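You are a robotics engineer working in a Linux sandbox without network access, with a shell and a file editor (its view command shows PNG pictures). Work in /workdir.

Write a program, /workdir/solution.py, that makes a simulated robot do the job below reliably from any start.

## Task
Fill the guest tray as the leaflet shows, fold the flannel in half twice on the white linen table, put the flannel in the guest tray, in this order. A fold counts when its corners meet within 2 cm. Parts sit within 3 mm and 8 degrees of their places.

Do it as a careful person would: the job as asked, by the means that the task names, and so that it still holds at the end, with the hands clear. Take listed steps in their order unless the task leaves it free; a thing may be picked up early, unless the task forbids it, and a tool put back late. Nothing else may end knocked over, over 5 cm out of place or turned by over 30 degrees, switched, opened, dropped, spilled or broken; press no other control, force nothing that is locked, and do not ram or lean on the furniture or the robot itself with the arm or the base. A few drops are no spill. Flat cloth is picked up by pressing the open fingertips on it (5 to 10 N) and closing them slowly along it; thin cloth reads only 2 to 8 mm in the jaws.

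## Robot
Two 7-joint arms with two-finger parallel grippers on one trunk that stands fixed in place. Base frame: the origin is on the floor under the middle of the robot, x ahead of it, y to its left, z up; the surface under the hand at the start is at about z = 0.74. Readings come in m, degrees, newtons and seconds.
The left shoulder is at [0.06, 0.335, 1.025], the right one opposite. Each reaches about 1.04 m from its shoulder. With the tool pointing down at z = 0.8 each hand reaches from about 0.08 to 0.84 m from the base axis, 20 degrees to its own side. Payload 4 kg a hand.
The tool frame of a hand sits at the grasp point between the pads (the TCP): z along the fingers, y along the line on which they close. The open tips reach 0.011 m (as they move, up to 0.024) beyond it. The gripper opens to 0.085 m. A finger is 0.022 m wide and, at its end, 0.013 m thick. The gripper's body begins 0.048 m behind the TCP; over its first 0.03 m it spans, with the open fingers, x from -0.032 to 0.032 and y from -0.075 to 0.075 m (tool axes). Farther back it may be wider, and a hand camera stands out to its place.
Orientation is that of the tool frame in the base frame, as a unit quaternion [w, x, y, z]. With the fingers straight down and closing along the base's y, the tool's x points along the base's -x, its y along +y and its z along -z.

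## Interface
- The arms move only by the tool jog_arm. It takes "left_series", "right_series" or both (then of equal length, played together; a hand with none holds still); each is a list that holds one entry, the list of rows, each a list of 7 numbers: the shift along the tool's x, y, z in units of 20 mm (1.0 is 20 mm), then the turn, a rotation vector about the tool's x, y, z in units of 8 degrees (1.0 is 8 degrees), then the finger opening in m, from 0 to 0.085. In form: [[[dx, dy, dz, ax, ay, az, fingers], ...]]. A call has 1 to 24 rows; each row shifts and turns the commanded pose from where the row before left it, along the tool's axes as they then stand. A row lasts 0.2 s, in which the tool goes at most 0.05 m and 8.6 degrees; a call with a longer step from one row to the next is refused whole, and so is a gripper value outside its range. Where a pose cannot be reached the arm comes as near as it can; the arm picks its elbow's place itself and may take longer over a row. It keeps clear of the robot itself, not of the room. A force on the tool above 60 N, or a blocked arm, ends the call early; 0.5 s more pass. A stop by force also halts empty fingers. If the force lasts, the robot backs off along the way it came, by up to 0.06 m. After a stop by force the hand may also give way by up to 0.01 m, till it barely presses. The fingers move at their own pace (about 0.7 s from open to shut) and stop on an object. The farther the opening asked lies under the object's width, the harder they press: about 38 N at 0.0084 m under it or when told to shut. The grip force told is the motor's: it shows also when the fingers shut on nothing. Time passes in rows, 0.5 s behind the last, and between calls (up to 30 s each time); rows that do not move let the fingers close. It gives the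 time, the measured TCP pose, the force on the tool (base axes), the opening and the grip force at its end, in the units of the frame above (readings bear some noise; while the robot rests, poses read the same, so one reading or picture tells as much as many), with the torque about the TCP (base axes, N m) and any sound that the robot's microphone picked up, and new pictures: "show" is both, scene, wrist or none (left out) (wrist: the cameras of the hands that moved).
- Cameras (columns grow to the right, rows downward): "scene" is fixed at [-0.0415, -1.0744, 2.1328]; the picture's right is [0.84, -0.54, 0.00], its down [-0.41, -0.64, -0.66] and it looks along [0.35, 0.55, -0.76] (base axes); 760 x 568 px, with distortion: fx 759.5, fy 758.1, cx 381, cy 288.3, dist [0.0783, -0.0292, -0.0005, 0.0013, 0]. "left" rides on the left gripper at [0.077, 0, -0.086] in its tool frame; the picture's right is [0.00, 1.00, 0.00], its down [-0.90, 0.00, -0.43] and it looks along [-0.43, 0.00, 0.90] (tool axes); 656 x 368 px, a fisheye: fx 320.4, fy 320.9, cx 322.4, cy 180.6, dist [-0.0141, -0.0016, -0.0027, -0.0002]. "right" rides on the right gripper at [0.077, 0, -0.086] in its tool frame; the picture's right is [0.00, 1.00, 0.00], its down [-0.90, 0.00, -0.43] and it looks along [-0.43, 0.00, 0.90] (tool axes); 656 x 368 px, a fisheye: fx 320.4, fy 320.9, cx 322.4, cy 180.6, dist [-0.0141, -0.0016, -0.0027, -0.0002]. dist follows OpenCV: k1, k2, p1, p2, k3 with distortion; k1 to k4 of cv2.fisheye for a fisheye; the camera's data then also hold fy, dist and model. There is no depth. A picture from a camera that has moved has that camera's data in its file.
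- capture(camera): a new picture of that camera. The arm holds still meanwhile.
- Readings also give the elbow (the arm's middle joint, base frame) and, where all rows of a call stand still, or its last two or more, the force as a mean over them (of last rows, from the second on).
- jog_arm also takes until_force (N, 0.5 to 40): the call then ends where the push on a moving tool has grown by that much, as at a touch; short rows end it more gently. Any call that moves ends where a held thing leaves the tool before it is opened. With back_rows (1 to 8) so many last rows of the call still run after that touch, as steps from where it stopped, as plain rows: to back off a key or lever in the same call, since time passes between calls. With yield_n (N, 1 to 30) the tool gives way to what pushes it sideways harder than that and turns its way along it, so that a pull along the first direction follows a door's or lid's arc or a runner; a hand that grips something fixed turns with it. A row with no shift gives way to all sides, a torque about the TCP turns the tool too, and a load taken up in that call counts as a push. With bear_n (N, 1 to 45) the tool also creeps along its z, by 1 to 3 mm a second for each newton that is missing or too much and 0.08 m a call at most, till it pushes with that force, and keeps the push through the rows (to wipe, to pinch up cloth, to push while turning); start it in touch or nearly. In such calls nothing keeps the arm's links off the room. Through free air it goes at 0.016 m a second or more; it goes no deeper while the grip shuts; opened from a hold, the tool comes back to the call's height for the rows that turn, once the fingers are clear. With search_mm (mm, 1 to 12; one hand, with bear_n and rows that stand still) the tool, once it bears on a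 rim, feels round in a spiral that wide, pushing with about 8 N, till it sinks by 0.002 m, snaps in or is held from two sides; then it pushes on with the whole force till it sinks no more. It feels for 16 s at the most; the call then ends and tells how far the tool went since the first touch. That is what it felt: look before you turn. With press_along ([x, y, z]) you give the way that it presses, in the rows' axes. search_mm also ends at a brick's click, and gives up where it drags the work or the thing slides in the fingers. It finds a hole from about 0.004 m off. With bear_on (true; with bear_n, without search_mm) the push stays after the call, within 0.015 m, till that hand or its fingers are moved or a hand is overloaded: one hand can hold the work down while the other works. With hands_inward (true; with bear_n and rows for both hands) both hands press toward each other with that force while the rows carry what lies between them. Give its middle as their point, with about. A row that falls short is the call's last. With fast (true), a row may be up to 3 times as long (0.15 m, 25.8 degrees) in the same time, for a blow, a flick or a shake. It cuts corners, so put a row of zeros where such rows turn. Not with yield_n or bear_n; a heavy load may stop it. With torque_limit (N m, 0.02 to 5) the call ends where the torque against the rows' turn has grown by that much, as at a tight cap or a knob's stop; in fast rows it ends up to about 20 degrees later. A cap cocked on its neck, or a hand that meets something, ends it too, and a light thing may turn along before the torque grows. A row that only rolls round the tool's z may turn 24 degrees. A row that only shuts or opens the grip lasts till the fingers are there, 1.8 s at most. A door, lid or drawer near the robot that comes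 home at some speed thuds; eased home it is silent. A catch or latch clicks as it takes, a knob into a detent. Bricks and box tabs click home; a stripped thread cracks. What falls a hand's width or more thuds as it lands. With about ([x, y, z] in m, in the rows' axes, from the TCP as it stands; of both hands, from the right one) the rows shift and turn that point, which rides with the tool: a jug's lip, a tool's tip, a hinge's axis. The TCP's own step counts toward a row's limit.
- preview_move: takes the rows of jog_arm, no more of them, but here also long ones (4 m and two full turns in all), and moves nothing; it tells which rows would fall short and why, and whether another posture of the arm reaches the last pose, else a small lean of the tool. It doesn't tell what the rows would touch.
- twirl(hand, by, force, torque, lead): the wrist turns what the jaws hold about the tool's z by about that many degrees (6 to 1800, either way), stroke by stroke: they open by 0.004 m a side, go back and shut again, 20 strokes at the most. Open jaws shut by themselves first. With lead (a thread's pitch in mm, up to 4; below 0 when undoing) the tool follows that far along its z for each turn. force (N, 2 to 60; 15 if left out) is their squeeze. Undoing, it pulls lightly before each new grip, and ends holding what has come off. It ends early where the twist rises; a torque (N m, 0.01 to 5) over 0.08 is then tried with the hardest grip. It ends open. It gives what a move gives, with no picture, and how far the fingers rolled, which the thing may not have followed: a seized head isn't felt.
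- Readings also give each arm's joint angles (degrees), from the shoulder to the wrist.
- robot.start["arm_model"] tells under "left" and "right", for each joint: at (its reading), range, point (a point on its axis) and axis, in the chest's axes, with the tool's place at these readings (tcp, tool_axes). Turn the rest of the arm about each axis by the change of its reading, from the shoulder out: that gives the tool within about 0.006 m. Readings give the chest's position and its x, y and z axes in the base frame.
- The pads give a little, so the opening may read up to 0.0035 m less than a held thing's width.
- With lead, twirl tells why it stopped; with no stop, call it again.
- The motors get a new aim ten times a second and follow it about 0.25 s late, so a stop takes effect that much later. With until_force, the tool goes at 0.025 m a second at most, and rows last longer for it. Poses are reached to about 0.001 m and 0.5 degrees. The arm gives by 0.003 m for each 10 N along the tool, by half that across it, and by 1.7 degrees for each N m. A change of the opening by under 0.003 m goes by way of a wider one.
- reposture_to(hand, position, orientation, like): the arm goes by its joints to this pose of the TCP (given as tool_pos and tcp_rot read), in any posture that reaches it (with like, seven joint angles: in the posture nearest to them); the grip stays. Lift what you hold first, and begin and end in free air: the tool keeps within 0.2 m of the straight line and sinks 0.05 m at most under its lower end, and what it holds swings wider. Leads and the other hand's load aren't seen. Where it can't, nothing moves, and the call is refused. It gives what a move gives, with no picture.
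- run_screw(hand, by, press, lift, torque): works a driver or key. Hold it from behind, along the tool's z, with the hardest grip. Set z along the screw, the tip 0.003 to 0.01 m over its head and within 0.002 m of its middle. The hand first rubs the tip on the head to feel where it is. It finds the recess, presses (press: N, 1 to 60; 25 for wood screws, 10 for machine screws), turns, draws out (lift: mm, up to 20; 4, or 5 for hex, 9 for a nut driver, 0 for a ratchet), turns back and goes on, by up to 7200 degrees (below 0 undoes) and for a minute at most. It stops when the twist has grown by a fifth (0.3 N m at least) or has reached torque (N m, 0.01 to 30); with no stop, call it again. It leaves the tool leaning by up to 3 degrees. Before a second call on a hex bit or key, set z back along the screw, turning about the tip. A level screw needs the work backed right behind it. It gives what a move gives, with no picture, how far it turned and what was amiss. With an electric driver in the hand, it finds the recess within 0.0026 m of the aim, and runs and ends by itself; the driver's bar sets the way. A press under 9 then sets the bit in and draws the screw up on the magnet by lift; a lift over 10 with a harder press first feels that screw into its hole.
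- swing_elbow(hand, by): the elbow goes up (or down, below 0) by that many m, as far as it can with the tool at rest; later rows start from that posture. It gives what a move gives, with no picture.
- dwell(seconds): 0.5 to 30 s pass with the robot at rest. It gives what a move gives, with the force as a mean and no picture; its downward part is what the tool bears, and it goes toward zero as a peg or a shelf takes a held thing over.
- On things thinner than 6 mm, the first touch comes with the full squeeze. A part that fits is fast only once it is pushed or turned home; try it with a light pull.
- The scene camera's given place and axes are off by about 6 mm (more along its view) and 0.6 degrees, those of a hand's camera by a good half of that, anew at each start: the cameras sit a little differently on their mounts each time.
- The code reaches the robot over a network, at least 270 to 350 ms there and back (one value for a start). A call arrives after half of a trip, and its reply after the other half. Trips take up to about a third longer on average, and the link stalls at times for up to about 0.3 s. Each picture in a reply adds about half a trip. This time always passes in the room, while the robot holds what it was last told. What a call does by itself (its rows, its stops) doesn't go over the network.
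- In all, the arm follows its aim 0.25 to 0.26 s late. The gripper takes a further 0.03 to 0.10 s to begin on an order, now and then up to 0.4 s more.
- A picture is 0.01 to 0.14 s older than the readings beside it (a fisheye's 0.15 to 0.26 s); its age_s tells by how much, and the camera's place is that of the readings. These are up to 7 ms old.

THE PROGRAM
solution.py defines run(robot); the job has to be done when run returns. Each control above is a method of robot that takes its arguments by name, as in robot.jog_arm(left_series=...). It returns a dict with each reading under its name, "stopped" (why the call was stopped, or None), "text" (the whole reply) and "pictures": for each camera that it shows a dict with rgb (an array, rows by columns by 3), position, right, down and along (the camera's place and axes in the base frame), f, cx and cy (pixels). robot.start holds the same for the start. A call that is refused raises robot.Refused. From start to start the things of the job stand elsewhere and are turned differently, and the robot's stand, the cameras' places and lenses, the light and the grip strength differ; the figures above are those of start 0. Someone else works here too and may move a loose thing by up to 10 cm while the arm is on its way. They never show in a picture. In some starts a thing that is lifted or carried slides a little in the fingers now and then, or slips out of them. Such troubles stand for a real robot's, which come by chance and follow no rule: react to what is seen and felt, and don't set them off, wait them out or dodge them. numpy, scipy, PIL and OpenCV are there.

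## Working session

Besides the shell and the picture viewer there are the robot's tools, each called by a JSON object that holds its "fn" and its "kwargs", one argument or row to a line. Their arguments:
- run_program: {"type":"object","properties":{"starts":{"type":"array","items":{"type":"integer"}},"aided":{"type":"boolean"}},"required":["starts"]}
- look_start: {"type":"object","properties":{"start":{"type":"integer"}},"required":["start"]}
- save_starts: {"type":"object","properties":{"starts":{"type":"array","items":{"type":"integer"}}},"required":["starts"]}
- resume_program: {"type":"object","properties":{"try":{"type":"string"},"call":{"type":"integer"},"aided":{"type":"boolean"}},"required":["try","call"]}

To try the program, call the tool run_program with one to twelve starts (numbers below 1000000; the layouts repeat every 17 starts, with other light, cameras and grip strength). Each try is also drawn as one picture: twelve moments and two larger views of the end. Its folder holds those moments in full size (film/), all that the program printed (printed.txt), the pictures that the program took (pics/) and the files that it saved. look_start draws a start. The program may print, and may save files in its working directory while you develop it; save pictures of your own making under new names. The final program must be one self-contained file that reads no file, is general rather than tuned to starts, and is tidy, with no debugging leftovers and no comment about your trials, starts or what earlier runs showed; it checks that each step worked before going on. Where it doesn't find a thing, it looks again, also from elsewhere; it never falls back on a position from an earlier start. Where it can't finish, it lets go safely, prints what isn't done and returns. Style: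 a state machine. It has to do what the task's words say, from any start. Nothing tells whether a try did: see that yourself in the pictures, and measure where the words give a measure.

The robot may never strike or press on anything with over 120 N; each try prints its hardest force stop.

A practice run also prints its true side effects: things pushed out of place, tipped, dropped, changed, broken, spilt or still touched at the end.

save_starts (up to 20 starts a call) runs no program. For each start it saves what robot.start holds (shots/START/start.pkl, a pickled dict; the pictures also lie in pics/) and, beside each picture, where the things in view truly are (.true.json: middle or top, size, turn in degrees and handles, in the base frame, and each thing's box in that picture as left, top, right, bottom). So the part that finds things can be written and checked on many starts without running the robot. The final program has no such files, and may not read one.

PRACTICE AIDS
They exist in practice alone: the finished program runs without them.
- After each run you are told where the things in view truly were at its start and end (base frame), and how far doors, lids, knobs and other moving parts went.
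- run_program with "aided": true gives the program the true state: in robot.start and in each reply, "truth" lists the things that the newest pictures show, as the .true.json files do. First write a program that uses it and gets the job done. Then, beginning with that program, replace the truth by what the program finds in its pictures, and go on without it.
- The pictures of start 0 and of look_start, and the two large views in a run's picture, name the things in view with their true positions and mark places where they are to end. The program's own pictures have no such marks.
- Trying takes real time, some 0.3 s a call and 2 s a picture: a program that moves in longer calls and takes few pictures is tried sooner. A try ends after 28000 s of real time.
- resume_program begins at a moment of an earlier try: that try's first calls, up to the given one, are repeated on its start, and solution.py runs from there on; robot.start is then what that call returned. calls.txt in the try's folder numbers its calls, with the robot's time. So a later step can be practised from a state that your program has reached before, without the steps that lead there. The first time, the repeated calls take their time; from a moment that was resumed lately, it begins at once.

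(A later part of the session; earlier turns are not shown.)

```bash
cd /workdir && cat dev/p1_geometry.py dev/p2_plan.py
```

```text
"""Fills the guest tray, folds the flannel twice and lays it into the tray.

Everything is found anew with the two hand cameras, which are first calibrated on
the tray.  Lengths are in metres and angles in degrees, in the base frame.
"""
from collections import Counter, namedtuple
from dataclasses import dataclass, field
from enum import Enum
from functools import cache, cached_property
from itertools import permutations, product

import cv2
import numpy as np
from scipy.spatial.transform import Rotation

# ---------------------------------------------------------------------------
# Geometry
# ---------------------------------------------------------------------------

TABLE = 0.74
UP = np.array([0.0, 0.0, 1.0])
SIDE = {"left": 1, "right": -1}
OTHER = {"left": "right", "right": "left"}


def rot(axis, degrees):
    c, s = np.cos(np.radians(degrees)), np.sin(np.radians(degrees))
    i, j = {"x": (1, 2), "y": (2, 0), "z": (0, 1)}[axis]
    turn = np.eye(3)
    turn[i, i], turn[i, j], turn[j, i], turn[j, j] = c, -s, s, c
    return turn


def heading(degrees):
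    return np.array([np.cos(np.radians(degrees)), np.sin(np.radians(degrees)), 0.0])


def azimuth(vector):
    return float(np.degrees(np.arctan2(vector[1], vector[0])))


def wrap(degrees, period=360.0):
    return (degrees + period / 2) % period - period / 2


def unit(vector):
    return vector / (np.linalg.norm(vector, axis=-1, keepdims=True) + 1e-12)


def on_table(xy, height=0.0):
    return np.array([xy[0], xy[1], TABLE + height])


class Pose:
    """A rigid placement: position p and rotation matrix R."""

    def __init__(self, p=(0, 0, 0), R=np.eye(3)):
        self.p, self.R = np.array(p, float), R

    def __call__(self, points):
        return np.asarray(points) @ self.R.T + self.p

    def __mul__(self, other):
        return Pose(self(other.p), self.R @ other.R)

    def inverse(self):
        back = np.linalg.inv(self.R)
        return Pose(-back @ self.p, back)

    def shifted(self, shift):
        return Pose(self.p + shift, self.R)

    def raised(self, height):
        return self.shifted(UP * height)

    @property
    def yaw(self):
        return azimuth(self.R[:, 0])

    @property
    def lean(self):
        return float(np.degrees(np.arccos(np.clip(self.R[2, 2], -1, 1))))

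    def angle_to(self, other):
        cosine = (np.trace(self.R.T @ other.R) - 1) / 2
        return float(np.degrees(np.arccos(np.clip(cosine, -1, 1))))


def upright(xy, yaw=0.0, height=0.0):
    return Pose(on_table(xy, height), rot("z", yaw))


def pointing(facing, tilt=0.0, roll=0.0):
    """Tool rotation: fingers down, camera side towards the azimuth `facing`.

    `tilt` swings the fingers towards the camera side, `roll` to the left of it.
    """
    return rot("z", facing) @ rot("x", roll) @ rot("y", -tilt) @ np.diag([1.0, -1.0, -1.0])


# ---------------------------------------------------------------------------
# The things of the job
# ---------------------------------------------------------------------------

# An upright prism over a rounded rectangle; `wall` makes it hollow.
Prism = namedtuple("Prism", "half_x half_y corner top wall", defaults=[0.0])
# Where the pads take a part, in its frame: the height of their lowest corner, the
# place, the azimuths the hand may face (None: any), the width held and a price.
Grip = namedtuple("Grip", "low xy facings width price")
# What shows in pictures: the outline of a solid cloud or else a closed line, and how the
# tones inside it differ from those outside (None: in any way).
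Edge = namedtuple("Edge", "points solid contrast")
BRIGHTER = np.array([1.0, 0.0, 0.0])


def cylinder(radius, top, wall=0.0):
    return Prism(radius, radius, radius, top, wall)


def loop(half_x, half_y, corner, z, spacing=0.003):
    """Evenly spaced points round a rounded rectangle at the height z."""
    turn = np.radians(np.arange(0.5, 360, 1.0))
    rays = np.c_[np.cos(turn), np.sin(turn)]
    line = np.sign(rays) * [half_x - corner, half_y - corner] + corner * rays
    line = np.vstack([line, line[:1]])
    along = np.r_[0, np.cumsum(np.linalg.norm(np.diff(line, axis=0), axis=1))]
    at = np.linspace(0, along[-1], max(16, int(along[-1] / spacing)), endpoint=False)
    return np.c_[np.interp(at, along, line[:, 0]), np.interp(at, along, line[:, 1]), np.full(len(at), z)]


def circle(radius, z):
    return loop(radius, radius, radius, z, 0.002)


def lathe(*profile):
    return np.vstack([circle(radius, z) for radius, z in profile])


def round_rim(outer, inner, z, contrast):
    return [Edge(circle(outer, z), False, contrast), Edge(circle(inner, z), False, -contrast)]


@dataclass(eq=False)
class Part:
    name: str
    step: int                 # its number in the leaflet
    seat: tuple               # (u, v, z) of its foot in the tray's frame
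    depth: float              # how far its foot sinks under the mouth of its seat
    bodies: list              # convex point clouds that make it up, from the bottom up
    prisms: list              # what the hand has to keep clear of
    grips: list
    rests: tuple              # the turns about its x in which it can come to rest
    colours: tuple            # those of its bodies
    edges: list = None        # its outline, unless it is white and shows by its rim
    oblong: bool = False
    drop: float = 0.0         # it is let go this far over its seat
    pose: Pose = field(default=None, repr=False)

    def __post_init__(self):
        self.edges = self.edges or [Edge(cloud, True, None) for cloud in self.bodies]
        self.white = self.colours[0] == "white"
        self.cloud = np.vstack(self.bodies)
        self.middle = np.array([0.0, 0.0, self.prisms[0].top / 2])

    def edges_at(self, pose):
        """A white part that has fallen over shows by its outline and the inner side of its rim."""
        return [Edge(self.bodies[0], True, BRIGHTER), self.edges[1]] if self.white and pose.lean > 45 else self.edges

    def foot(self, pose):
        """The z of its lowest point."""
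        return pose(self.cloud)[:, 2].min()

    def resting(self, xy, R, height=0.0):
        """The pose with the rotation R in which it has its middle over xy and rests at `height` over the table."""
        pose = Pose(on_table(xy) - R @ self.middle, R)
        return pose.raised(TABLE + height - self.foot(pose))


def bottle(colour):
    return Part(f"{colour} bottle", 1, (*RINGS[colour], TRAY_FLOOR), 0.012,
                [lathe((0.013, 0.0), (0.014, 0.002), (0.014, 0.059), (0.0125, 0.064), (0.009, 0.067)),
                 lathe((0.0095, 0.067), (0.0095, 0.079))],
                [cylinder(0.014, 0.065), cylinder(0.0095, 0.08)],
                [Grip(0.030, (0, 0), None, 0.028, 0.0), Grip(0.039, (0, 0), None, 0.028, 0.3)], (0, 90), (colour, "white"))


def leaflet_parts():
    """The parts that the leaflet shows."""
    jar = Part("jar", 2, (0.1324, -0.0607, TRAY_FLOOR), 0.012,
               [lathe((0.023, 0.0), (0.024, 0.002), (0.024, 0.0455))], [cylinder(0.024, 0.046)],
               [Grip(0.017, (0, 0), None, 0.048, 0.0), Grip(0.026, (0, 0), None, 0.048, 0.3)], (0, 90, 180), ("white",),
               edges=round_rim(0.024, 0.0208, 0.0455, BRIGHTER))
    lid = Part("lid", 3, (0.1324, -0.0607, 0.044), 0.008,
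               [lathe((0.02, 0.0), (0.025, 0.007), (0.025, 0.014)), lathe((0.0085, 0.015), (0.0085, 0.029))],
               [cylinder(0.025, 0.015), cylinder(0.0085, 0.03)], [Grip(0.017, (0, 0), None, 0.017, 0.0)],
               (0, 137, 180), ("brown",))
    tumbler = Part("tumbler", 4, (0.0479, -0.0524, TRAY_FLOOR), 0.012,
                   [lathe((0.0255, 0.0), (0.0265, 0.002), (0.0283, 0.084))], [cylinder(0.0285, 0.085)],
                   [Grip(0.045, (0, 0), None, 0.056, 0.0), Grip(0.06, (0, 0), None, 0.056, 0.3)], (0, 70, 89, 180), ("teal",))
    dish = Part("dish", 5, (0.048, 0.0404, TRAY_FLOOR), 0.012,
                [np.vstack([loop(0.043, 0.028, 0.009, z) for z in (0.0, 0.025)])],
                [Prism(0.043, 0.028, 0.009, 0.026, 0.004), Prism(0.043, 0.028, 0.009, 0.014)],
                [Grip(0.0145, (x, 0), (0, 180), 0.056, abs(x) * 30) for x in (0, -0.014, 0.014, -0.024, 0.024)]
                + [Grip(0.0165, (x, y), (0, 180), 0.004, 0.8 + abs(x) * 30)
                   for x in (0, -0.015, 0.015) for y in (-0.026, 0.026)]
                + [Grip(0.0165, (x, 0), (90, -90), 0.004, 1.2) for x in (-0.041, 0.041)], (0, 90, 180), ("white",),
                edges=[Edge(loop(0.043, 0.028, 0.009, 0.025), False, BRIGHTER),
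                       Edge(loop(0.039, 0.024, 0.005, 0.025), False, -BRIGHTER)], oblong=True)
    soap = Part("soap", 6, (0.048, 0.0404, 0.02), 0.012,
                [np.vstack([loop(0.028 - inset, 0.018 - inset, 0.007 - inset, z) for inset, z in
                            ((0.0045, 0.0), (0.0015, 0.002), (0, 0.006), (0, 0.016), (0.0015, 0.02), (0.0045, 0.022))])],
                [Prism(0.028, 0.018, 0.007, 0.022)],
                [Grip(low, (x, 0), facings, width, price + extra) for low, extra in ((0.009, 0.0), (0.0135, 1.5))
                 for x, facings, width, price in ((0, (0, 180), 0.036, 0.0), (-0.012, (0, 180), 0.036, 0.5),
                                                  (0.012, (0, 180), 0.036, 0.5), (0, (90, -90), 0.056, 0.2))],
                (0, 90), ("pink",), oblong=True, drop=0.0045)
    return [*map(bottle, RINGS), jar, lid, tumbler, dish, soap]


# The tray's frame: u runs from the flannel's compartment to the pockets, v to the left.
TRAY_HALF = np.array([0.18, 0.1])
TRAY_FLOOR, TRAY_DECK = 0.006, 0.018
WALL = 0.097                  # the v of the long walls
COMPARTMENT = np.array([-0.081, 0.0, TRAY_FLOOR])
RINGS = {"orange": (0.1502, 0.0706), "green": (0.1501, 0.002), "blue": (0.1079, 0.0362)}
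TRAY_BODY = np.vstack([loop(*TRAY_HALF, 0.006, z) for z in (0.002, 0.0267)])
TRAY_EDGES = ([Edge(TRAY_BODY, True, np.array([-0.3, 1.0, 2.0]))]
              + [edge._replace(points=edge.points + [*RINGS[colour], 0])
                 for colour, contrast in (("green", (0, -3.0, 0)), ("blue", (0, -1.0, -1.5)))
                 for edge in round_rim(0.0195, 0.0161, 0.0186, np.array(contrast))])
TRAY_PRISMS = [((0, 0, 0), Prism(0.18, 0.1, 0.006, 0.028, 0.006)),
               ((0, 0, 0), Prism(0.18, 0.1, 0.006, TRAY_FLOOR)),
               ((0.093, 0, 0), Prism(0.081, 0.094, 0.0, TRAY_DECK))]
LEAFLET_FOOT = 0.46           # the leaflet stands at least this far behind the table's edge
LEAFLET_SLOPE = 0.55          # and leans back by this much for each metre of height


# ---------------------------------------------------------------------------
# The arms and the hands
# ---------------------------------------------------------------------------

UPPER_ARM, FOREARM, WRIST_TO_TCP = 0.421, 0.314, 0.3095
CAMERA = np.array([0.077, 0.0, -0.086])
CAMERA_AXIS = unit(np.array([-0.43, 0.0, 0.903]))
WIDE = 0.085
PAD_HALF, FINGER = 0.011, 0.013       # a fingertip's half width and its thickness


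def shoulder(hand):
    return np.array([0.06, 0.335 * SIDE[hand], 1.025])


def posture(hand, tool):
    """The joint angles with the elbow up, and the wrist's distance from the shoulder."""
    mirror = np.diag([1.0, -SIDE[hand], 1.0])
    wrist = mirror @ (tool.p - WRIST_TO_TCP * tool.R[:, 2] - shoulder(hand))
    span = np.linalg.norm(wrist)
    bend = np.arccos(np.clip((span ** 2 - UPPER_ARM ** 2 - FOREARM ** 2) / (2 * UPPER_ARM * FOREARM), -1, 1))
    lift = np.arccos(wrist[2] / span) - np.arctan2(FOREARM * np.sin(bend), UPPER_ARM + FOREARM * np.cos(bend))
    q1, q2, q4 = azimuth(wrist), np.degrees(lift), np.degrees(bend)
    rest = (rot("z", q1) @ rot("y", q2 + q4)).T @ mirror @ tool.R @ mirror @ rot("z", 180)
    q5 = wrap(-azimuth(rest[:, 2]), 180)
    rest = rot("z", q5) @ rest
    q6 = np.degrees(np.arctan2(rest[0, 2], rest[2, 2]))
    q7 = -azimuth((rot("y", -q6) @ rest)[:, 0])
    return np.array([q1, q2, 0.0, q4, q5, q6, q7]), span


def strain(hand, tool):
    """How awkward a tool pose is for the arm: near 0 when easy, infinite when out of reach."""
    q, span = posture(hand, tool)
    roll = abs(q[6]) if abs(q[5]) > 30 else abs(wrap(q[4] + q[6]))
    if not 0.28 < span < 0.725 or abs(q[5]) > 110 or roll > 150 or abs(q[0]) > 85:
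        return np.inf
    excess = np.array([(span - 0.70) / 0.02, (0.34 - span) / 0.06, (abs(q[5]) - 95) / 15,
                       (15 - abs(q[5])) / 25, (roll - 100) / 40, (abs(q[4]) - 50) / 50])
    return float(np.sum(np.maximum(excess, 0) ** 2) + 0.1 * (roll / 100) ** 2)


def cramp(hand, tool):
    """A further price for poses in which the arm is drawn in or its wrist is nearly straight."""
    q, span = posture(hand, tool)
    return max(0.0, (0.45 - span) / 0.05) ** 2 + min(4.0, max(0.0, (30 - q[5]) / 20) ** 2)


def tip_reach(opening):
    """How far the fingertips reach beyond the TCP."""
    return np.sqrt(0.0575 ** 2 - (opening / 2 - 0.0055) ** 2) - 0.033


def hand_boxes(opening):
    """The hand as boxes (x, y and z ranges) in the tool's frame."""
    y, tip = opening / 2, tip_reach(opening)
    finger = [((-PAD_HALF, PAD_HALF), (y, y + 0.013), (tip - 0.04, tip)),
              ((-0.016, 0.016), (y, y + 0.029), (tip - 0.057, tip - 0.04)),
              ((-0.014, 0.014), (0.055, 0.073), (-0.09, -0.032))]
    mirrored = [(xs, (-ys[1], -ys[0]), zs) for xs, ys, zs in finger]
    return finger + mirrored + [((-0.02, 0.02), (-0.05, 0.05), (-0.068, -0.046)),
                                ((-0.032, 0.032), (-0.04, 0.04), (-0.095, -0.068)),
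                                ((-0.053, -0.028), (-0.018, 0.018), (-0.112, -0.075)),
                                ((0.058, 0.094), (-0.016, 0.016), (-0.11, -0.076)),
                                ((0.03, 0.079), (-0.048, 0.048), (-0.153, -0.133)),
                                ((-0.038, 0.038), (-0.038, 0.038), (-0.2, -0.095))]


@cache
def hand_points(opening):
    """Points all over the hand's surface."""
    points = []
    for box in hand_boxes(opening):
        spacing = 0.012 if box[2][1] > -0.06 else 0.024
        ticks = [np.linspace(low, high, int(np.ceil((high - low) / spacing - 0.1)) + 1) for low, high in box]
        points += [point for point in product(*ticks) if any(c in ends for c, ends in zip(point, box))]
    return np.array(points)


def facing_of(tool):
    """The azimuth of the hand's camera side, whatever the tilt."""
    return azimuth(tool.R[:, 1]) + 90


def sweep(hand, start, goal, wrist_roll=None):
    """Poses from start to goal that turn the way round which the last joint allows."""
    def bearing(tool):
        return azimuth(tool.p - WRIST_TO_TCP * tool.R[:, 2] - shoulder(hand))

    first, last = (wrap(facing_of(tool) - bearing(tool)) for tool in (start, goal))
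    if wrist_roll is not None and abs(first) > 110 and first * wrist_roll * SIDE[hand] > 0:
        first -= 360 * np.sign(first)
    turn = last - first + wrap(bearing(goal) - bearing(start))
    rest = Rotation.from_matrix((rot("z", turn) @ start.R).T @ goal.R).as_rotvec()
    count = int(max(abs(turn) / 30, np.linalg.norm(goal.p - start.p) / 0.12, np.linalg.norm(rest) / 0.5)) + 1
    return [Pose(start.p + s * (goal.p - start.p),
                 rot("z", s * turn) @ start.R @ Rotation.from_rotvec(s * rest).as_matrix())
            for s in np.arange(1, count + 1) / count]


# ---------------------------------------------------------------------------
# Planning a carry
# ---------------------------------------------------------------------------

TILTS = (0, 15, 25, 35, 45, 55)
CRUISE = TABLE + 0.115        # the hand and its load pass over everything at this height
PICK_PLAY, PLACE_PLAY = 0.018, 0.007   # how much wider than the part the fingers open
BITE = 0.006                  # how far the fingertips reach beyond where they hold something low

Carry = namedtuple("Carry", "price hand width opening pick place goal")


def first_of(option):
    return option[0]


def distance_to_side(prism, points):
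    """The distance of points, given in the prism's frame, from its outer side (below 0 inside)."""
    over = np.abs(points[..., :2]) - [prism.half_x - prism.corner, prism.half_y - prism.corner]
    return np.linalg.norm(np.maximum(over, 0), axis=-1) + np.minimum(over.max(-1), 0) - prism.corner


def distance_to(prism, points):
    side = distance_to_side(prism, points)
    if prism.wall:
        side = np.abs(side + prism.wall / 2) - prism.wall / 2
    beyond = np.abs(points[..., 2] - prism.top / 2) - prism.top / 2
    return np.hypot(np.maximum(side, 0), np.maximum(beyond, 0)) + np.minimum(np.maximum(side, beyond), 0)


class Clutter:
    """What stands on the table, as the hand has to see it."""

    def __init__(self, table_edge):
        self.table_edge = table_edge
        self.items = []

    def add(self, pose, prisms, slack=0.0):
        """`slack` tells how much nearer than usual the hand may come."""
        self.items += [(pose, prism, slack) for prism in prisms]

    def clearance(self, points, target):
        """The least distance from each set of points (..., n, 3) to anything."""
        height = points[..., 2] - TABLE
        foot = max(self.table_edge + LEAFLET_FOOT, target[0] + 0.055)
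        least = np.minimum(height + 0.008, 0.87 * (foot + LEAFLET_SLOPE * height - points[..., 0]))
        for pose, prism, slack in self.items:
            if np.linalg.norm((pose.p - target)[:2]) < 0.25 + max(prism[:2]):
                least = np.minimum(least, distance_to(prism, pose.inverse()(points)) + slack)
        return least.min(-1)


def grasp(grip, facing, tilt):
    """The tool's pose in the part's frame."""
    R = pointing(facing, tilt)
    bite = 0.011 if grip.low > 0.02 else BITE
    height = grip.low + bite * np.cos(np.radians(tilt)) + PAD_HALF * np.sin(np.radians(tilt))
    return Pose(np.array([*grip.xy, height]) - (tip_reach(grip.width) - bite) * R[:, 2], R)


def aloft(tool, part, pose):
    """The tool lifted till the part, which it holds at `pose`, is at cruising height."""
    return tool.raised(CRUISE - part.foot(pose))


def grasp_prices(hand, part, pose, tools, opening, clutter):
    """The price of each tool pose for taking the part at `pose`, or leaving it there."""
    prices = np.array([max(strain(hand, tool), strain(hand, aloft(tool, part, pose))) for tool in tools])
    usable = np.flatnonzero(np.isfinite(prices))
    if len(usable):
        shape = hand_points(min(WIDE, opening))
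        points = np.array([tools[i](shape) for i in usable])
        room = clutter.clearance(points, pose.p)
        inside = np.min([distance_to(prism, pose.inverse()(points)).min(-1) for prism in part.prisms], axis=0)
        prices[usable] += np.where((room < 0.003) | (inside < 0.001), np.inf,
                                   (np.maximum(0.013 - room, 0) / 0.006) ** 2)
    return prices


def cheapest(carries, part, source):
    """The cheapest of the carries in which the arm also gets from one end to the other."""
    for carry in sorted(carries, key=first_of):
        way = sweep(carry.hand, aloft(carry.pick, part, source), aloft(carry.place, part, carry.goal))
        if np.isfinite(carry.price) and all(np.isfinite(strain(carry.hand, tool)) for tool in way):
            return carry
    return None


def plan_carry(hands, part, source, goals, clutter, sunk=False):
    """The cheapest way to bring a standing part from `source`, where it may be `sunk` into its seat, to one of `goals`."""
    carries, grips = [], [grip for grip in part.grips if grip.low > sunk * part.depth]
    for hand, grip, tilt in product(hands, grips, TILTS):
        opening = grip.width + (PLACE_PLAY if sunk else PICK_PLAY)
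        holds = [grasp(grip, facing, tilt) for facing in grip.facings or range(0, 360, 10)]
        picks = [source * hold for hold in holds]
        pick_prices = grasp_prices(hand, part, source, picks, opening, clutter)
        for goal in goals if np.isfinite(pick_prices).any() else ():
            places = [goal.raised(part.drop) * hold for hold in holds]
            place_prices = grasp_prices(hand, part, goal, places, grip.width + PLACE_PLAY, clutter)
            pairs = ([(i, i) for i in range(len(holds))] if grip.facings else
                     product(np.argsort(pick_prices)[:4], np.argsort(place_prices)[:4]))
            for i, j in pairs:
                turn = abs(wrap(facing_of(picks[i]) - facing_of(places[j])))
                carries.append(Carry(grip.price + tilt / 50 + turn / 400 + pick_prices[i] + place_prices[j], hand,
                                     grip.width, opening, picks[i], places[j], Pose(goal.p, places[j].R @ holds[i].R.T)))
    return cheapest(carries, part, source)


def fallen_grasps(part):
    """Tool poses that close across the middle of a fallen part, level or nearly, with the widths that they hold."""
    pose, up = part.pose, part.pose.R[2]
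    around = (0, 90, 180, 270) if part.oblong else azimuth(up) + np.array([0, 70, 90, 110, 180, 250, 270, 290])
    for axis in [heading(angle) for angle in around] + [UP, -UP]:
        extent, closing = part.cloud @ axis, pose.R @ axis
        if abs(closing[2]) > 0.35 or np.ptp(extent) > WIDE - 0.005:
            continue
        middle = pose(part.middle + ((extent.min() + extent.max()) / 2 - part.middle @ axis) * axis)
        for tilt in range(-40, 71, 10):
            R = pointing(azimuth(closing) + 90, tilt, -np.degrees(np.arcsin(closing[2])))
            tool = Pose(middle - (tip_reach(np.ptp(extent)) - BITE) * R[:, 2], R)
            lowest = tool(hand_points(min(WIDE, np.ptp(extent) + PLACE_PLAY)))[:, 2].min()
            yield tool.raised(np.clip(part.foot(pose) + 0.003 - lowest, 0.0, 0.005)), np.ptp(extent)


def plan_turn(hands, part, angle, stops, clutter):
    """The cheapest way to turn a fallen part upwards by `angle` and leave it at one of the points `stops`.

    A part that is left lying gets its top to the right, from where it is easy to set up.
    """
    source, carries = part.pose, []
    for hand, (pick, width), sense in product(hands, fallen_grasps(part), (-1, 1) if angle else (0,)):
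        turn = Rotation.from_rotvec(sense * angle * heading(facing_of(pick) + 90), degrees=True).as_matrix()
        turned, hold = Pose(R=turn @ source.R), source.inverse() * pick
        if turned.lean > source.lean - angle + 15 or (turn @ pick.R)[2, 2] > -0.3:
            continue
        pick_price = grasp_prices(hand, part, source, [pick], width + PICK_PLAY, clutter)[0] + cramp(hand, pick)
        for stop, yaw in product(stops, range(-180, 180, 45)) if np.isfinite(pick_price) else ():
            goal = part.resting(stop, rot("z", yaw) @ turned.R, stop[2] - TABLE)
            place = goal * hold
            price = grasp_prices(hand, part, goal, [place], width + PLACE_PLAY, clutter)[0] + cramp(hand, place)
            price += abs(yaw) / 400 + 3 * abs(pick.R[2, 1]) + 3 * (goal.lean > 80) * (1 + goal.R[1, 2])
            carries.append(Carry(pick_price + price, hand, width, width + PICK_PLAY, pick, place, goal))
    return cheapest(carries, part, source)


# ---------------------------------------------------------------------------
# Planning the hands' poses at the flannel
# ---------------------------------------------------------------------------

# How the fingers take the flannel: their opening, how far the inner one is from the edge, how much higher
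# it stands than the outer one, the most that the hand leans for that, and the push.
Pinch = namedtuple("Pinch", "opening bite step lean force")
HEM = Pinch(0.045, 0.032, 0.0026, 6, 8)       # one layer at its edge
PLEAT = Pinch(0.036, 0.05, 0.0, 0, 7)         # the top layer alone
END = Pinch(0.064, 0.055, 0.0064, 10, 10)     # two layers at their edge
BACK = Pinch(0.07, 0.045, 0.013, 20, 10)      # four layers at their crease
PLEATS = [PLEAT, Pinch(0.042, 0.06, 0.0, 0, 8), Pinch(0.05, 0.07, 0.0, 0, 9)]

Stance = namedtuple("Stance", "price tool tilt")


def pose_prices(hand, tools, clutter, opening):
    """What each tool pose costs in strain and in nearness to things."""
    prices = np.array([strain(hand, tool) for tool in tools])
    usable = np.flatnonzero(np.isfinite(prices))
    if len(usable):
        points = np.array([tools[i](hand_points(opening)) for i in usable])
        points[..., 2] = np.maximum(points[..., 2], TABLE + 0.015)
        prices[usable] += (np.maximum(0.02 - clutter.clearance(points, tools[0].p), 0) / 0.01) ** 2
    return prices


def leaning(xy, height, towards, lean, facing, tilt):
    """A tool pose that closes along the azimuth `towards`, the fingertips trailing the hand by the angle `lean`.

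    The camera faces to the left or right of that way (`facing` is 90 or -90).
    """
    R = rot("z", towards) @ rot("y", lean) @ pointing(facing, tilt)
    return Pose(on_table(xy, height) - tip_reach(0.0) * R[:, 2], R)


def hem_stance(hand, xy, height, inward, width, clutter, pitches=range(0, 35, 5)):
    """The easiest pose for a hand that holds a hem, facing the other hand `width` away, its price and its tilt."""
    tilts = [tilt for tilt in range(0, 55, 5) if tilt == 50 or width / 2 > heading(tilt) @ (0.094, -0.1, 0) + 0.017]
    stances = list(product(tilts, pitches))
    tools = [leaning(xy, height, inward, -pitch, -90 * SIDE[hand], tilt) for tilt, pitch in stances]
    prices = pose_prices(hand, tools, clutter, 0.04) + [(abs(tilt - 20) + pitch) / 20 for tilt, pitch in stances]
    best = np.argmin(prices)
    return Stance(prices[best], tools[best], stances[best][0])


def pinching(pinch, edge, inward, facing, tilt):
    """The waypoints for a pinch at a point of the flannel's edge: the inner finger stays and the outer one comes to it."""
    return [(leaning(edge + (pinch.bite - gap / 2) * heading(inward)[:2], 0.0, inward,
                     -min(pinch.lean, np.degrees(pinch.step / (gap + FINGER))), facing, tilt), gap)
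            for gap in np.linspace(pinch.opening, 0, int(pinch.opening / 0.004) + 1)]


def away(towards):
    """The facing (90 or -90) at which a hand that works across the table has its camera away from the robot."""
    return -90 if heading(towards)[1] > 0 else 90


def drawing(way, origin, towards, facing, tilt, lean=0):
    """The waypoints for a way that gives the fingertips' distances from `origin`, their heights and the openings."""
    return [(leaning(origin + on * heading(towards)[:2], height, towards, lean, facing, tilt), opening)
            for on, height, opening in way]


def way_price(hand, way, clutter):
    """The price of the worst among a way's first, middle and last waypoints."""
    return max(pose_prices(hand, [tool], clutter, opening)[0] for tool, opening in (way[0], way[len(way) // 2], way[-1]))
```

```bash
cd /workdir && cat dev/p3_view.py dev/p4_fit.py dev/p5_cloth.py
```

```text
# ---------------------------------------------------------------------------
# Pictures
# ---------------------------------------------------------------------------

# Hue, its spread, the least saturation and the greatest brightness.
COLOURS = {"wood": (61, 6.5, 0.3, 2.0), "yellow": (76, 8.5, 0.42, 2.0), "orange": (53.5, 6.5, 0.4, 2.0),
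           "brown": (45, 10, 0.16, 0.55), "pink": (26, 16, 0.12, 2.0), "green": (156, 22, 0.14, 2.0),
           "teal": (-151, 14, 0.3, 2.0), "blue": (-115, 16, 0.2, 2.0)}


def gaze(target, facing, distance, slant=0.0, roll=0.0):
    """The tool pose whose camera looks at `target`; `slant` swings the look towards `facing`, `roll` to the left of that."""
    R = pointing(facing, np.degrees(np.arcsin(-CAMERA_AXIS[0])) + slant, roll)
    return Pose(np.asarray(target) - R @ (distance * CAMERA_AXIS + CAMERA), R)


class Camera:
    """What is learnt about one hand camera: how it sits on its mount, and its colour cast."""

    def __init__(self):
        self.mount = np.zeros(6)
        self.white = None


def nudge(step):
    """The small motion given by a shift and a rotation vector."""
    return Pose(step[:3], Rotation.from_rotvec(step[3:]).as_matrix())


class Sheet:
    """A raster on the table: rows run along x, columns along y."""

    def __init__(self, low, high, cell):
        self.low, self.cell = np.array(low[:2]), cell
        self.xy = np.stack(np.meshgrid(*(np.arange(a, b, cell) for a, b in zip(low[:2], high[:2])), indexing="ij"), -1)

    def points(self, height):
        return np.dstack([self.xy, np.full(self.xy.shape[:2], TABLE + height)])

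    def lay(self, views, image_of, height):
        """The views' images as they fall on the plane at `height`, averaged, and where any is seen."""
        total, count = np.zeros((2, *self.xy.shape[:2]), np.float32)
        for view in views:
            pixels = view.project(self.points(height))
            seen = view.sees(pixels)
            total += seen * view.sample(image_of(view).astype(np.float32), pixels)
            count += seen
        return total / np.maximum(count, 1), count > 0

    def stencil(self, prism, yaw, reach):
        """The distance from the prism's side for the cells around a middle one."""
        ticks = np.arange(-int(reach / self.cell), int(reach / self.cell) + 1) * self.cell
        return distance_to_side(prism, np.stack(np.meshgrid(ticks, ticks, indexing="ij"), -1) @ rot("z", yaw)[:2, :2])


class View:
    """One picture of a hand camera."""

    def __init__(self, picture, camera, tool, opening):
        self.rgb, self.camera, self.tool = np.asarray(picture["rgb"]), camera, tool
        # The place that comes with the picture is offset against the tool's reading, which the hand goes by.
        self.given = Pose(tool(CAMERA), np.array([picture[k] for k in ("right", "down", "along")]).T)
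        self.focal = np.array([picture["f"], picture["fy"]])
        self.centre = np.array([picture["cx"], picture["cy"]])
        self.warp = np.r_[np.asarray(picture["dist"])[::-1], 1.0]
        self.opening = opening
        self.clear = self.clear_of_hand()
        self.tones = self.balanced()

    @property
    def pose(self):
        return self.given * nudge(self.camera.mount)

    def project(self, points, mount=None):
        pose = self.pose if mount is None else self.given * nudge(mount)
        local = pose.inverse()(points)
        radius = np.hypot(local[..., 0], local[..., 1]) + 1e-12
        angle = np.arctan2(radius, local[..., 2])
        bent = angle * np.polyval(self.warp, np.minimum(angle, 1.3) ** 2)
        return local[..., :2] * (bent / radius)[..., None] * self.focal + self.centre

    def silhouette(self, clouds, grow=0):
        """The pixels covered by convex clouds of points."""
        mask = np.zeros(self.rgb.shape[:2], np.uint8)
        for cloud in clouds:
            cv2.fillConvexPoly(mask, cv2.convexHull(np.round(self.project(cloud)).astype(np.int32)), 1)
        return cv2.dilate(mask, np.ones((2 * grow + 1,) * 2, np.uint8)) > 0

    def clear_of_hand(self):
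        """The pixels that show the room rather than the hand or the lens's rim."""
        y, tip = self.opening / 2, tip_reach(self.opening)
        clouds = [self.tool(list(product(*box))) for box in hand_boxes(self.opening)[:6]]
        clouds.append(self.tool(list(product((-0.02, 0.02), (-0.035, 0.035), (-0.052, -0.07)))))
        for side in (-1, 1):
            link = [(x, side * at, z) for x in (-0.019, 0.019) for at, z in
                    ((y, tip - 0.044), (y + 0.014, tip - 0.044), (0.006, -0.077), (0.02, -0.077))]
            clouds.append(self.tool(link))
        rows, columns = np.indices(self.rgb.shape[:2])
        inside = np.hypot(columns - self.centre[0], rows - self.centre[1]) < 315
        inside[:3] = inside[-3:] = False
        return inside & ~self.silhouette(clouds, 4 if self.camera.mount.any() else 14)

    def balanced(self):
        """Brightness, red against green and yellow against blue, with the table's white as (1, 0, 0)."""
        smooth = cv2.GaussianBlur(self.rgb.astype(np.float32), (0, 0), 0.7)
        if self.camera.white is None:
            pixels = self.project(Sheet((0.45, -0.5), (0.78, 0.6), 0.01).points(0.0))
            colours = self.sample(smooth, pixels[self.sees(pixels)])
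            white = np.median(colours[colours[:, 2] >= np.percentile(colours[:, 2], 70)], axis=0)
            self.camera.white = white / white.mean()
        red, green, blue = cv2.split(smooth / self.camera.white)
        level = max(10.0, np.percentile(np.maximum(red, green)[self.clear], 75))
        return np.dstack([(red + green + blue) / 3, red - green, (red + green) / 2 - blue]) / np.float32(level)

    @cached_property
    def colours(self):
        """Hue, saturation and brightness of each pixel."""
        light, reddish, yellowish = cv2.split(cv2.GaussianBlur(self.tones, (0, 0), 1.0))
        return np.degrees(np.arctan2(yellowish, reddish)), np.hypot(reddish, yellowish) / (light + 0.04), light

    def coloured(self, name):
        """The pixels that have the named colour."""
        hue, saturation, light = self.colours
        if name == "white":
            return (saturation < 0.15) & (light > 0.3)
        middle, spread, least, brightest = COLOURS[name]
        return (np.abs(wrap(hue - middle)) < spread) & (saturation > least) & (light < brightest)

    def sample(self, image, pixels):
        flat = pixels.reshape(-1, 2).astype(np.float32)
        padded = np.resize(flat, (-(-len(flat) // 1024), 1024, 2))
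        values = cv2.remap(image, padded[..., 0], padded[..., 1], cv2.INTER_LINEAR)
        return values.reshape(-1, *image.shape[2:])[:len(flat)].reshape(pixels.shape[:-1] + image.shape[2:])

    def sees(self, pixels, mask=None):
        return self.sample((self.clear if mask is None else mask).astype(np.uint8), pixels) > 0


# ---------------------------------------------------------------------------
# Fitting shapes to pictures
# ---------------------------------------------------------------------------

TONE_WEIGHTS = np.array([0.5, 3.0, 2.0])
FAINTEST_EDGE = 0.025
# How far a shape is expected to be off: shift along and turn about its x, y and z (radians).
SLIDING = np.array([0.02, 0.02, 0, 0, 0, 0])
TURNING = np.array([0.02, 0.02, 0, 0, 0, 0.3])
RISING = np.array([0, 0, 0.01, 0, 0, 0])
TIPPING = np.array([0, 0, 0.01, 0.3, 0.3, 0])
MOUNT_PLAY = np.array([0.005, 0.005, 0.005, 0.01, 0.01, 0.01])

# `share` of the `count` points of the shape's edges that are in view lie on edges of the pictures.
Match = namedtuple("Match", "pose share count")


def contour(view, edge, pose):
    """Points along an edge as the view sees it, and the same a little farther along."""
    line = edge.points
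    if edge.solid:
        rays = unit(view.pose.inverse()(pose(line)))
        ahead = unit(rays.mean(0))
        across = unit(np.cross(ahead, (0.1, 1.0, 0.0)))
        flat = rays @ np.array([across, np.cross(ahead, across)]).T / np.maximum(rays @ ahead, 0.02)[:, None]
        line = line[cv2.convexHull(flat.astype(np.float32), returnPoints=False)[:, 0]]
    line = np.vstack([line, line[:1]])
    along = np.r_[0, np.cumsum(np.linalg.norm(np.diff(view.project(pose(line)), axis=0), axis=1))]
    at = np.linspace(0, along[-1], max(12, int(along[-1] / 3)), endpoint=False)
    return [np.array([np.interp((at + ahead) % along[-1], along, c) for c in line.T]).T for ahead in (0, -2, 2)]


def edge_points(view, edges, pose, hidden, reach):
    """Looks for a shape's edges within `reach` pixels of where they should be.

    Gives the shape's points that are in view, their normals in the picture, the places
    found for them, and whether an edge was found there.
    """
    found = []
    for index, edge in enumerate(edges):
        if not edge.solid and pose.inverse()(view.pose.p)[2] < edge.points[0, 2] + 0.04:
            continue
        points, before, after = contour(view, edge, pose)
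        pixels = view.project(pose(points))
        normals = unit(view.project(pose(after)) - view.project(pose(before)))[:, ::-1] * [1, -1]
        normals *= np.sign(np.sum(normals * (pixels - pixels.mean(0))))
        free = view.clear & ~view.silhouette([pose(e.points) for e in edges[index + 1:] if e.solid]) & ~hidden
        keep = view.sees(pixels + 2 * normals, free) & view.sees(pixels - 2 * normals, free)
        if not keep.any():
            continue
        points, pixels, normals = points[keep], pixels[keep], normals[keep]
        steps = np.arange(-reach - 1.5, reach + 1.6, 0.5)
        probes = pixels[:, None] + steps[:, None] * normals[:, None]
        profile = view.sample(view.tones, probes)
        slope = profile[:, :-4] - profile[:, 4:]
        strength = np.linalg.norm(slope * TONE_WEIGHTS, axis=-1) if edge.contrast is None else slope @ edge.contrast
        strength, steps = strength * view.sees(probes, free)[:, 2:-2], steps[2:-2]
        best = 1 + np.argmax((strength * np.exp(-0.5 * (steps / reach) ** 2))[:, 1:-1], axis=1)
        low, peak, high = (strength[np.arange(len(best)), best + k] for k in (-1, 0, 1))
        offset = steps[best] + 0.5 * np.clip(0.5 * (high - low) / np.maximum(2 * peak - low - high, 1e-6), -1, 1)
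        found.append((points, normals, pixels + offset[:, None] * normals,
                      (peak > FAINTEST_EDGE) & (peak > 0.97 * np.maximum(low, high))))
    return [np.concatenate(column) for column in zip(*found)]


def fit(views, edges, pose, play, reaches=(10, 6, 4, 2.5, 2), others=(), frame=None, calibrate=False):
    """Moves a shape till its edges lie on those in the pictures.

    `play` counts along the axes of `frame`, else the shape's own.  `others` are clouds
    that may hide it.  With `calibrate` the cameras' mounts are fitted as well.
    """
    frame = frame or pose
    inner = frame.inverse() * pose
    cameras = list({view.camera: None for view in views}) if calibrate else []
    scale = np.concatenate([play] + [MOUNT_PLAY] * len(cameras))
    free = np.flatnonzero(scale)
    state = np.concatenate([np.zeros(6)] + [camera.mount for camera in cameras])
    hidden = [view.silhouette(others, 3) for view in views]

    def misses(state):
        moved = frame * nudge(state[:6]) * inner
        mounts = dict(zip(cameras, state[6:].reshape(-1, 6)))
        return np.concatenate([np.sum((view.project(moved(points), mounts.get(view.camera)) - aims) * normals, axis=1)
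                               for view, (points, normals, aims, _) in sightings])

    for reach in reaches:
        sightings = [(view, edge_points(view, edges, pose, mask, reach)) for view, mask in zip(views, hidden)]
        sightings = [(view, found) for view, found in sightings if found]
        if not sightings:
            return Match(pose, 0.0, 0)
        valid = np.concatenate([found[3] for _, found in sightings])
        miss = misses(state)
        slopes = np.array([misses(state + 1e-3 * scale * (np.arange(len(state)) == i)) - miss for i in free]).T * 1e3
        step = np.zeros(len(free))
        for _ in range(4):
            weights = valid / (1 + ((miss + slopes @ step) / max(0.5, reach / 4)) ** 2)
            step = -np.linalg.solve(slopes.T * weights @ slopes + np.eye(len(free)),
                                    slopes.T * weights @ miss + state[free] / scale[free])
        state[free] += step * scale[free]
        pose = frame * nudge(state[:6]) * inner
        for camera, mount in zip(cameras, state[6:].reshape(-1, 6)):
            camera.mount = mount.copy()
    return Match(pose, float(np.mean(valid & (np.abs(misses(state)) < 1.3))), len(valid))


# ---------------------------------------------------------------------------
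# Finding the table's edge, the tray and the parts
# ---------------------------------------------------------------------------

WORKSPACE = ((0.28, -0.78), (1.06, 0.8))


def peaks(sheet, evidence, kernels, count):
    """The poses at which a kernel (given for each yaw) fits the evidence best, with their scores."""
    scores = np.array([cv2.filter2D(evidence, -1, kernel.astype(np.float32), borderType=cv2.BORDER_CONSTANT)
                       for kernel in kernels.values()])
    best, found = scores.max(0), []
    for _ in range(count):
        cell = np.unravel_index(np.argmax(best), best.shape)
        found.append((upright(sheet.xy[cell], list(kernels)[np.argmax(scores[:, cell[0], cell[1]])]), best[cell]))
        best = np.where(np.linalg.norm(sheet.xy - sheet.xy[cell], axis=-1) < 0.03, -np.inf, best)
    return found


def balance(positive, negative):
    return positive / positive.sum() - negative / negative.sum()


def spot_tray(views):
    """Where the tray seems to be, if anywhere; its green and blue rings tell which way round it stands."""
    def redness(pose):
        rings = [pose(circle(0.024, TRAY_DECK) + (*RINGS[colour], 0)) for colour in ("green", "blue")]
        tones = np.vstack([view.tones[view.silhouette(rings) & view.clear] for view in views])
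        return np.percentile(tones[:, 1] / (tones[:, 0] + 0.04), 10) if len(tones) else np.inf

    sheet = Sheet(*WORKSPACE, 0.005)
    wood, _ = sheet.lay(views, lambda view: view.coloured("wood"), 0.02)
    stencils = {yaw: sheet.stencil(TRAY_PRISMS[0][1], yaw, 0.23) for yaw in range(-90, 90, 3)}
    (pose, score), = peaks(sheet, wood, {yaw: balance((d < 0) & (d > -0.04), (d > 0) & (d < 0.02))
                                         for yaw, d in stencils.items()}, 1)
    return min(pose, pose * Pose(R=rot("z", 180)), key=redness) if score > 0.35 else None


def spot_part(views, part, rest, height, region, others):
    """Poses within the region in which the part may rest at `height`, turned by `rest` about its x."""
    sheet, turn = Sheet(*region, 0.002), rot("x", rest)
    half = np.ptp(part.bodies[0] @ turn.T, axis=0) / 2
    prism = Prism(*half[:2], 0.004 if rest % 180 else part.prisms[0].corner, 0.0)
    stencils = {yaw: sheet.stencil(prism, yaw, 0.07) for yaw in (range(-90, 90, 10) if part.oblong or rest % 180 else [0])}
    level = part.resting((0, 0), turn, height)(part.middle)[2] - TABLE
    if not part.white:
        kernels = {yaw: balance(d < 0, (d > 0.012) & (d < 0.025)) for yaw, d in stencils.items()}
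    elif rest:
        kernels = {yaw: balance(np.abs(d + 0.004) < 0.003, np.abs(d - 0.005) < 0.003) for yaw, d in stencils.items()}
    else:
        level += half[2]
        kernels = {yaw: balance(np.abs(d + 0.002) < 0.002, np.abs(np.abs(d + 0.002) - 0.008) < 0.003)
                   for yaw, d in stencils.items()}

    def traces(view):
        image = white_ridges(view, 41 if rest else 11) if part.white else view.coloured(part.colours[0])
        return image * ~view.silhouette(others, 3)

    spots = peaks(sheet, sheet.lay(views, traces, level)[0], kernels, 6 if part.white else 3)
    return [part.resting(spot.p, spot.R @ rot("z", flip) @ turn, height) for spot, score in spots
            if score > 0.1 for flip in ((0, 180) if rest % 180 else (0,))]


def white_ridges(view, width):
    """How clearly each pixel lies on something white that is less than `width` pixels wide."""
    light = view.tones[..., 0]
    lines = cv2.morphologyEx(light, cv2.MORPH_TOPHAT, cv2.getStructuringElement(cv2.MORPH_ELLIPSE, (width, width)))
    return np.clip(lines / (0.12 * light + 0.01), 0, 1) * (view.colours[1] < 0.12) * (light > 0.55)


def colour_share(views, part, pose, others):
    """How much of the part's place in the pictures has its colour: the least share for any body that shows."""
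    bodies, shares = [pose(cloud) for cloud in part.bodies], []
    for index, colour in enumerate(part.colours):
        places = [view.silhouette([bodies[index]]) & view.clear & ~view.silhouette(bodies[index + 1:] + list(others))
                  for view in views]
        good = sum(np.sum(place & view.coloured(colour)) for view, place in zip(views, places))
        shares += [good / np.sum(places)] if np.sum(places) > 40 else []
    return min(shares, default=0.0)


def confirm(views, part, pose, others=(), play=0.0):
    """Fits the part near `pose`, at the same height and lean unless `play` frees them; None if it isn't there."""
    play = play + (TURNING if part.oblong or pose.lean > 1 else SLIDING)
    reaches = (14, 10, 7, 4, 2.5, 2) if play[2] else (10, 6, 4, 2.5, 2)
    match = fit(views, part.edges_at(pose), pose, play, reaches, others, Pose(pose(part.middle)))
    colour = colour_share(views, part, match.pose, others)
    convincing = match.count >= 20 and colour > 0.12 and match.share > (0.55 if part.white else 0.6 - 0.45 * colour)
    return match if convincing else None


def find_table_edge(views):
    """The x of the table's near edge."""
    sheet = Sheet((0.26, -0.5), (0.52, 0.6), 0.001)
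    places = []
    for view in views:
        light, seen = sheet.lay([view], lambda view: view.tones[..., 0], 0.0)
        rise = (light[4:] - light[:-4]) * cv2.erode(seen.astype(np.uint8), np.ones((9, 9), np.uint8))[2:-2]
        places += list(sheet.xy[2 + np.argmax(rise, axis=0), 0, 0][rise.max(0) > 0.15])
    return float(np.median(places)) if len(places) > 100 else None


# ---------------------------------------------------------------------------
# Seeing the flannel
# ---------------------------------------------------------------------------

FLANNEL, LAYER, STACK = 0.267, 0.0033, 0.022
# The outline after each number of folds: its near, right, far and left side, their play, and how ragged it may be.
OUTLINES = [((0.263, 0.263, 0.263, 0.263), 0.011, 0.012),
            ((0.265, 0.131, 0.265, 0.131), (0.013, 0.01, 0.013, 0.01), 0.014),
            ((0.136, 0.135, 0.141, 0.135), (0.011, 0.008, 0.008, 0.008), 0.011)]
HEM_INSET = 0.018             # the fingers take a hem this far from its corners


def flannel_outline(views, region, others, height):
    """The flannel's outline on the plane at `height`, anticlockwise; None if it isn't seen.

    `others` are clouds that are not part of it and may hide it.
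    """
    sheet = Sheet(*region, 0.0015)
    least, hits = np.full(sheet.xy.shape[:2], np.inf), False
    for view in views:
        pixels = view.project(sheet.points(height))
        seen = view.sees(pixels, view.clear & (view.coloured("yellow") | ~view.silhouette(others, 2)))
        tones = view.sample(view.tones, pixels)
        least = np.where(seen, np.minimum(least, tones[..., 2] / (tones[..., 0] + 0.1)), least)
        hits = hits | seen & view.sees(pixels, view.coloured("yellow"))
    least[np.isinf(least)] = 0
    if np.sum(hits) * sheet.cell ** 2 < 0.004:
        return None
    mask = (least > 0.55 * np.median(least[hits])).astype(np.uint8)
    _, labels = cv2.connectedComponents(cv2.morphologyEx(mask, cv2.MORPH_OPEN, np.ones((3, 3), np.uint8)))
    patch = labels == np.argmax(np.bincount(labels[hits], labels[hits] > 0))
    cells = max(cv2.findContours(patch.astype(np.uint8), cv2.RETR_EXTERNAL, cv2.CHAIN_APPROX_NONE)[0], key=len)[:, 0]
    line = sheet.xy[cells[:, 1], cells[:, 0]]
    return line if cv2.contourArea(line.astype(np.float32), oriented=True) > 0 else line[::-1]


def layer_steps(view, corner, axes, height):
    """By how much lower layers stand out beyond the top one's corner, along the two axes that point out of the flannel there.

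    Each side of the top layer, which lies at `height`, is the first shadow line that is met from within.
    """
    ticks, top, steps = np.arange(-0.055, 0.015, 0.0005), np.array([-0.03, -0.03]), np.zeros(2)
    places = corner + ticks[:, None, None] * axes[0] + ticks[:, None] * axes[1]
    pixels = view.project(np.insert(places, 2, TABLE + height, axis=2))
    shade, cloth = np.log(view.sample(view.tones, pixels) @ (1, 0, 0.3) + 0.03), view.sees(pixels, view.coloured("yellow"))
    for axis in (1, 0, 1, 0):
        beside = ticks - top[1 - axis]
        lines = cv2.GaussianBlur(np.moveaxis(shade, axis, 1), (0, 0), 1.0, sigmaY=3.0)
        slopes = np.abs(np.gradient(lines[np.abs(beside + 0.01) < 0.006], axis=1))
        peaks = (slopes > 0.015) & (slopes >= np.roll(slopes, -1, axis=1)) & (ticks > -0.045) | (ticks > 0.01)
        top[axis] = np.median(ticks[np.argmax(peaks, axis=1)])
        rims = np.max(np.where(np.moveaxis(cloth, axis, 1)[beside > -0.028], ticks, top[axis]), axis=1)
        steps[axis] = np.sort(rims)[-8] - top[axis]
    return steps


def leftward(vector):
    """The unit vector a quarter turn to the left of a vector in the plane."""
    return unit(vector[..., ::-1] * [-1, 1])


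def likely_hems(outline):
    """The stretches that look most like a hem facing the robot: how doubtful each is, and its corners."""
    back, ahead = (unit(np.roll(outline, shift, axis=0) - outline) for shift in (18, -18))
    angles = np.degrees(np.arccos(np.sum(back * ahead, axis=1)))
    hull = cv2.convexHull(outline.astype(np.float32), returnPoints=False)[:, 0]
    corners = [i for i in hull if angles[i] <= min(angles[j] for j in hull
                                                   if np.linalg.norm(outline[i] - outline[j]) < 0.03)]

    def doubt(right, left):
        chord = outline[right] - outline[left]
        stretch = np.roll(outline, -left, axis=0)[:(right - left) % len(outline) + 1]
        bulge = np.abs((stretch - outline[left]) @ leftward(chord)).max()
        return ((max(angles[right], 90) + max(angles[left], 90)) / 40 + bulge / 0.02
                + abs(np.linalg.norm(chord) - FLANNEL) / 0.04 + (azimuth(leftward(chord)) / 50) ** 2)

    hems = [(doubt(right, left), {"right": outline[right], "left": outline[left]}) for right, left in permutations(corners, 2)]
    return sorted(hems, key=first_of)[:3]


def hem_spot(outline, corner, along, inward, bite):
    """The point of a hem next to its corner at which a fingertip just inside of it is well on the flannel."""
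    local = (outline - corner) @ np.array([along, inward]).T
    for inset in np.arange(HEM_INSET, 0.05, 0.002):
        offsets = local[np.abs(local[:, 0] - inset) < 0.004, 1]
        spot = corner + inset * along + np.median(offsets[offsets < offsets.min() + 0.008]) * inward
        pad = spot - PAD_HALF * along + (bite + 0.006) * inward
        if cv2.pointPolygonTest(outline.astype(np.float32), tuple(pad), True) > 0.004:
            break
    return spot


def within(outline, point, margin):
    """The place nearest to `point` that lies `margin` inside the outline, or as deep in it as any."""
    places = Sheet(outline.min(0), outline.max(0), 0.005).xy.reshape(-1, 2)
    depths = np.array([cv2.pointPolygonTest(outline.astype(np.float32), tuple(place), True) for place in places])
    places = places[depths >= min(margin, depths.max())]
    return places[np.argmin(np.linalg.norm(places - point, axis=1))]


class Quad:
    """The four straight sides that fit an outline: near, right, far and left, as the robot sees them."""

    def __init__(self, outline):
        corners = cv2.boxPoints(cv2.minAreaRect(outline.astype(np.float32))).astype(float)
        corners = corners[np.argsort([azimuth(corner - corners.mean(0)) for corner in corners])]
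        corners = np.roll(corners, -np.argmin((corners + np.roll(corners, -1, axis=0))[:, 0]), axis=0)
        for _ in range(3):
            normals = leftward(np.roll(corners, -1, axis=0) - corners)
            side_of = np.argmin(np.abs(np.einsum("nsk,sk->ns", outline[:, None] - corners, normals)), axis=1)
            lines = [cv2.fitLine(np.vstack([outline[side_of == s], corners[s], corners[(s + 1) % 4]]).astype(np.float32)
                                 * 1000, cv2.DIST_HUBER, 0, 0.01, 0.01)[:, 0] for s in range(4)]
            lines = [np.cross([x / 1000, y / 1000, 1], [dx, dy, 0]) for dx, dy, x, y in lines]
            meetings = np.cross(np.roll(lines, 1, axis=0), lines)
            corners = meetings[:, :2] / meetings[:, 2:]
        self.corners = corners          # near left, near right, far right, far left
        self.centre = corners.mean(0)
        self.sides = np.linalg.norm(np.roll(corners, -1, axis=0) - corners, axis=1)
        self.yaw = azimuth(corners[2] + corners[3] - corners[0] - corners[1])
        self.raggedness = max(abs(cv2.pointPolygonTest(corners.astype(np.float32), tuple(point), True))
                              for point in outline)

    def shows(self, folds, leeway=0.0):
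        """Whether this is the outline of the flannel lying flat with so many neat folds."""
        sides, play, raggedness = OUTLINES[folds]
        return bool(np.all(np.abs(self.sides - sides) - leeway < play) and self.raggedness - leeway < raggedness)
```

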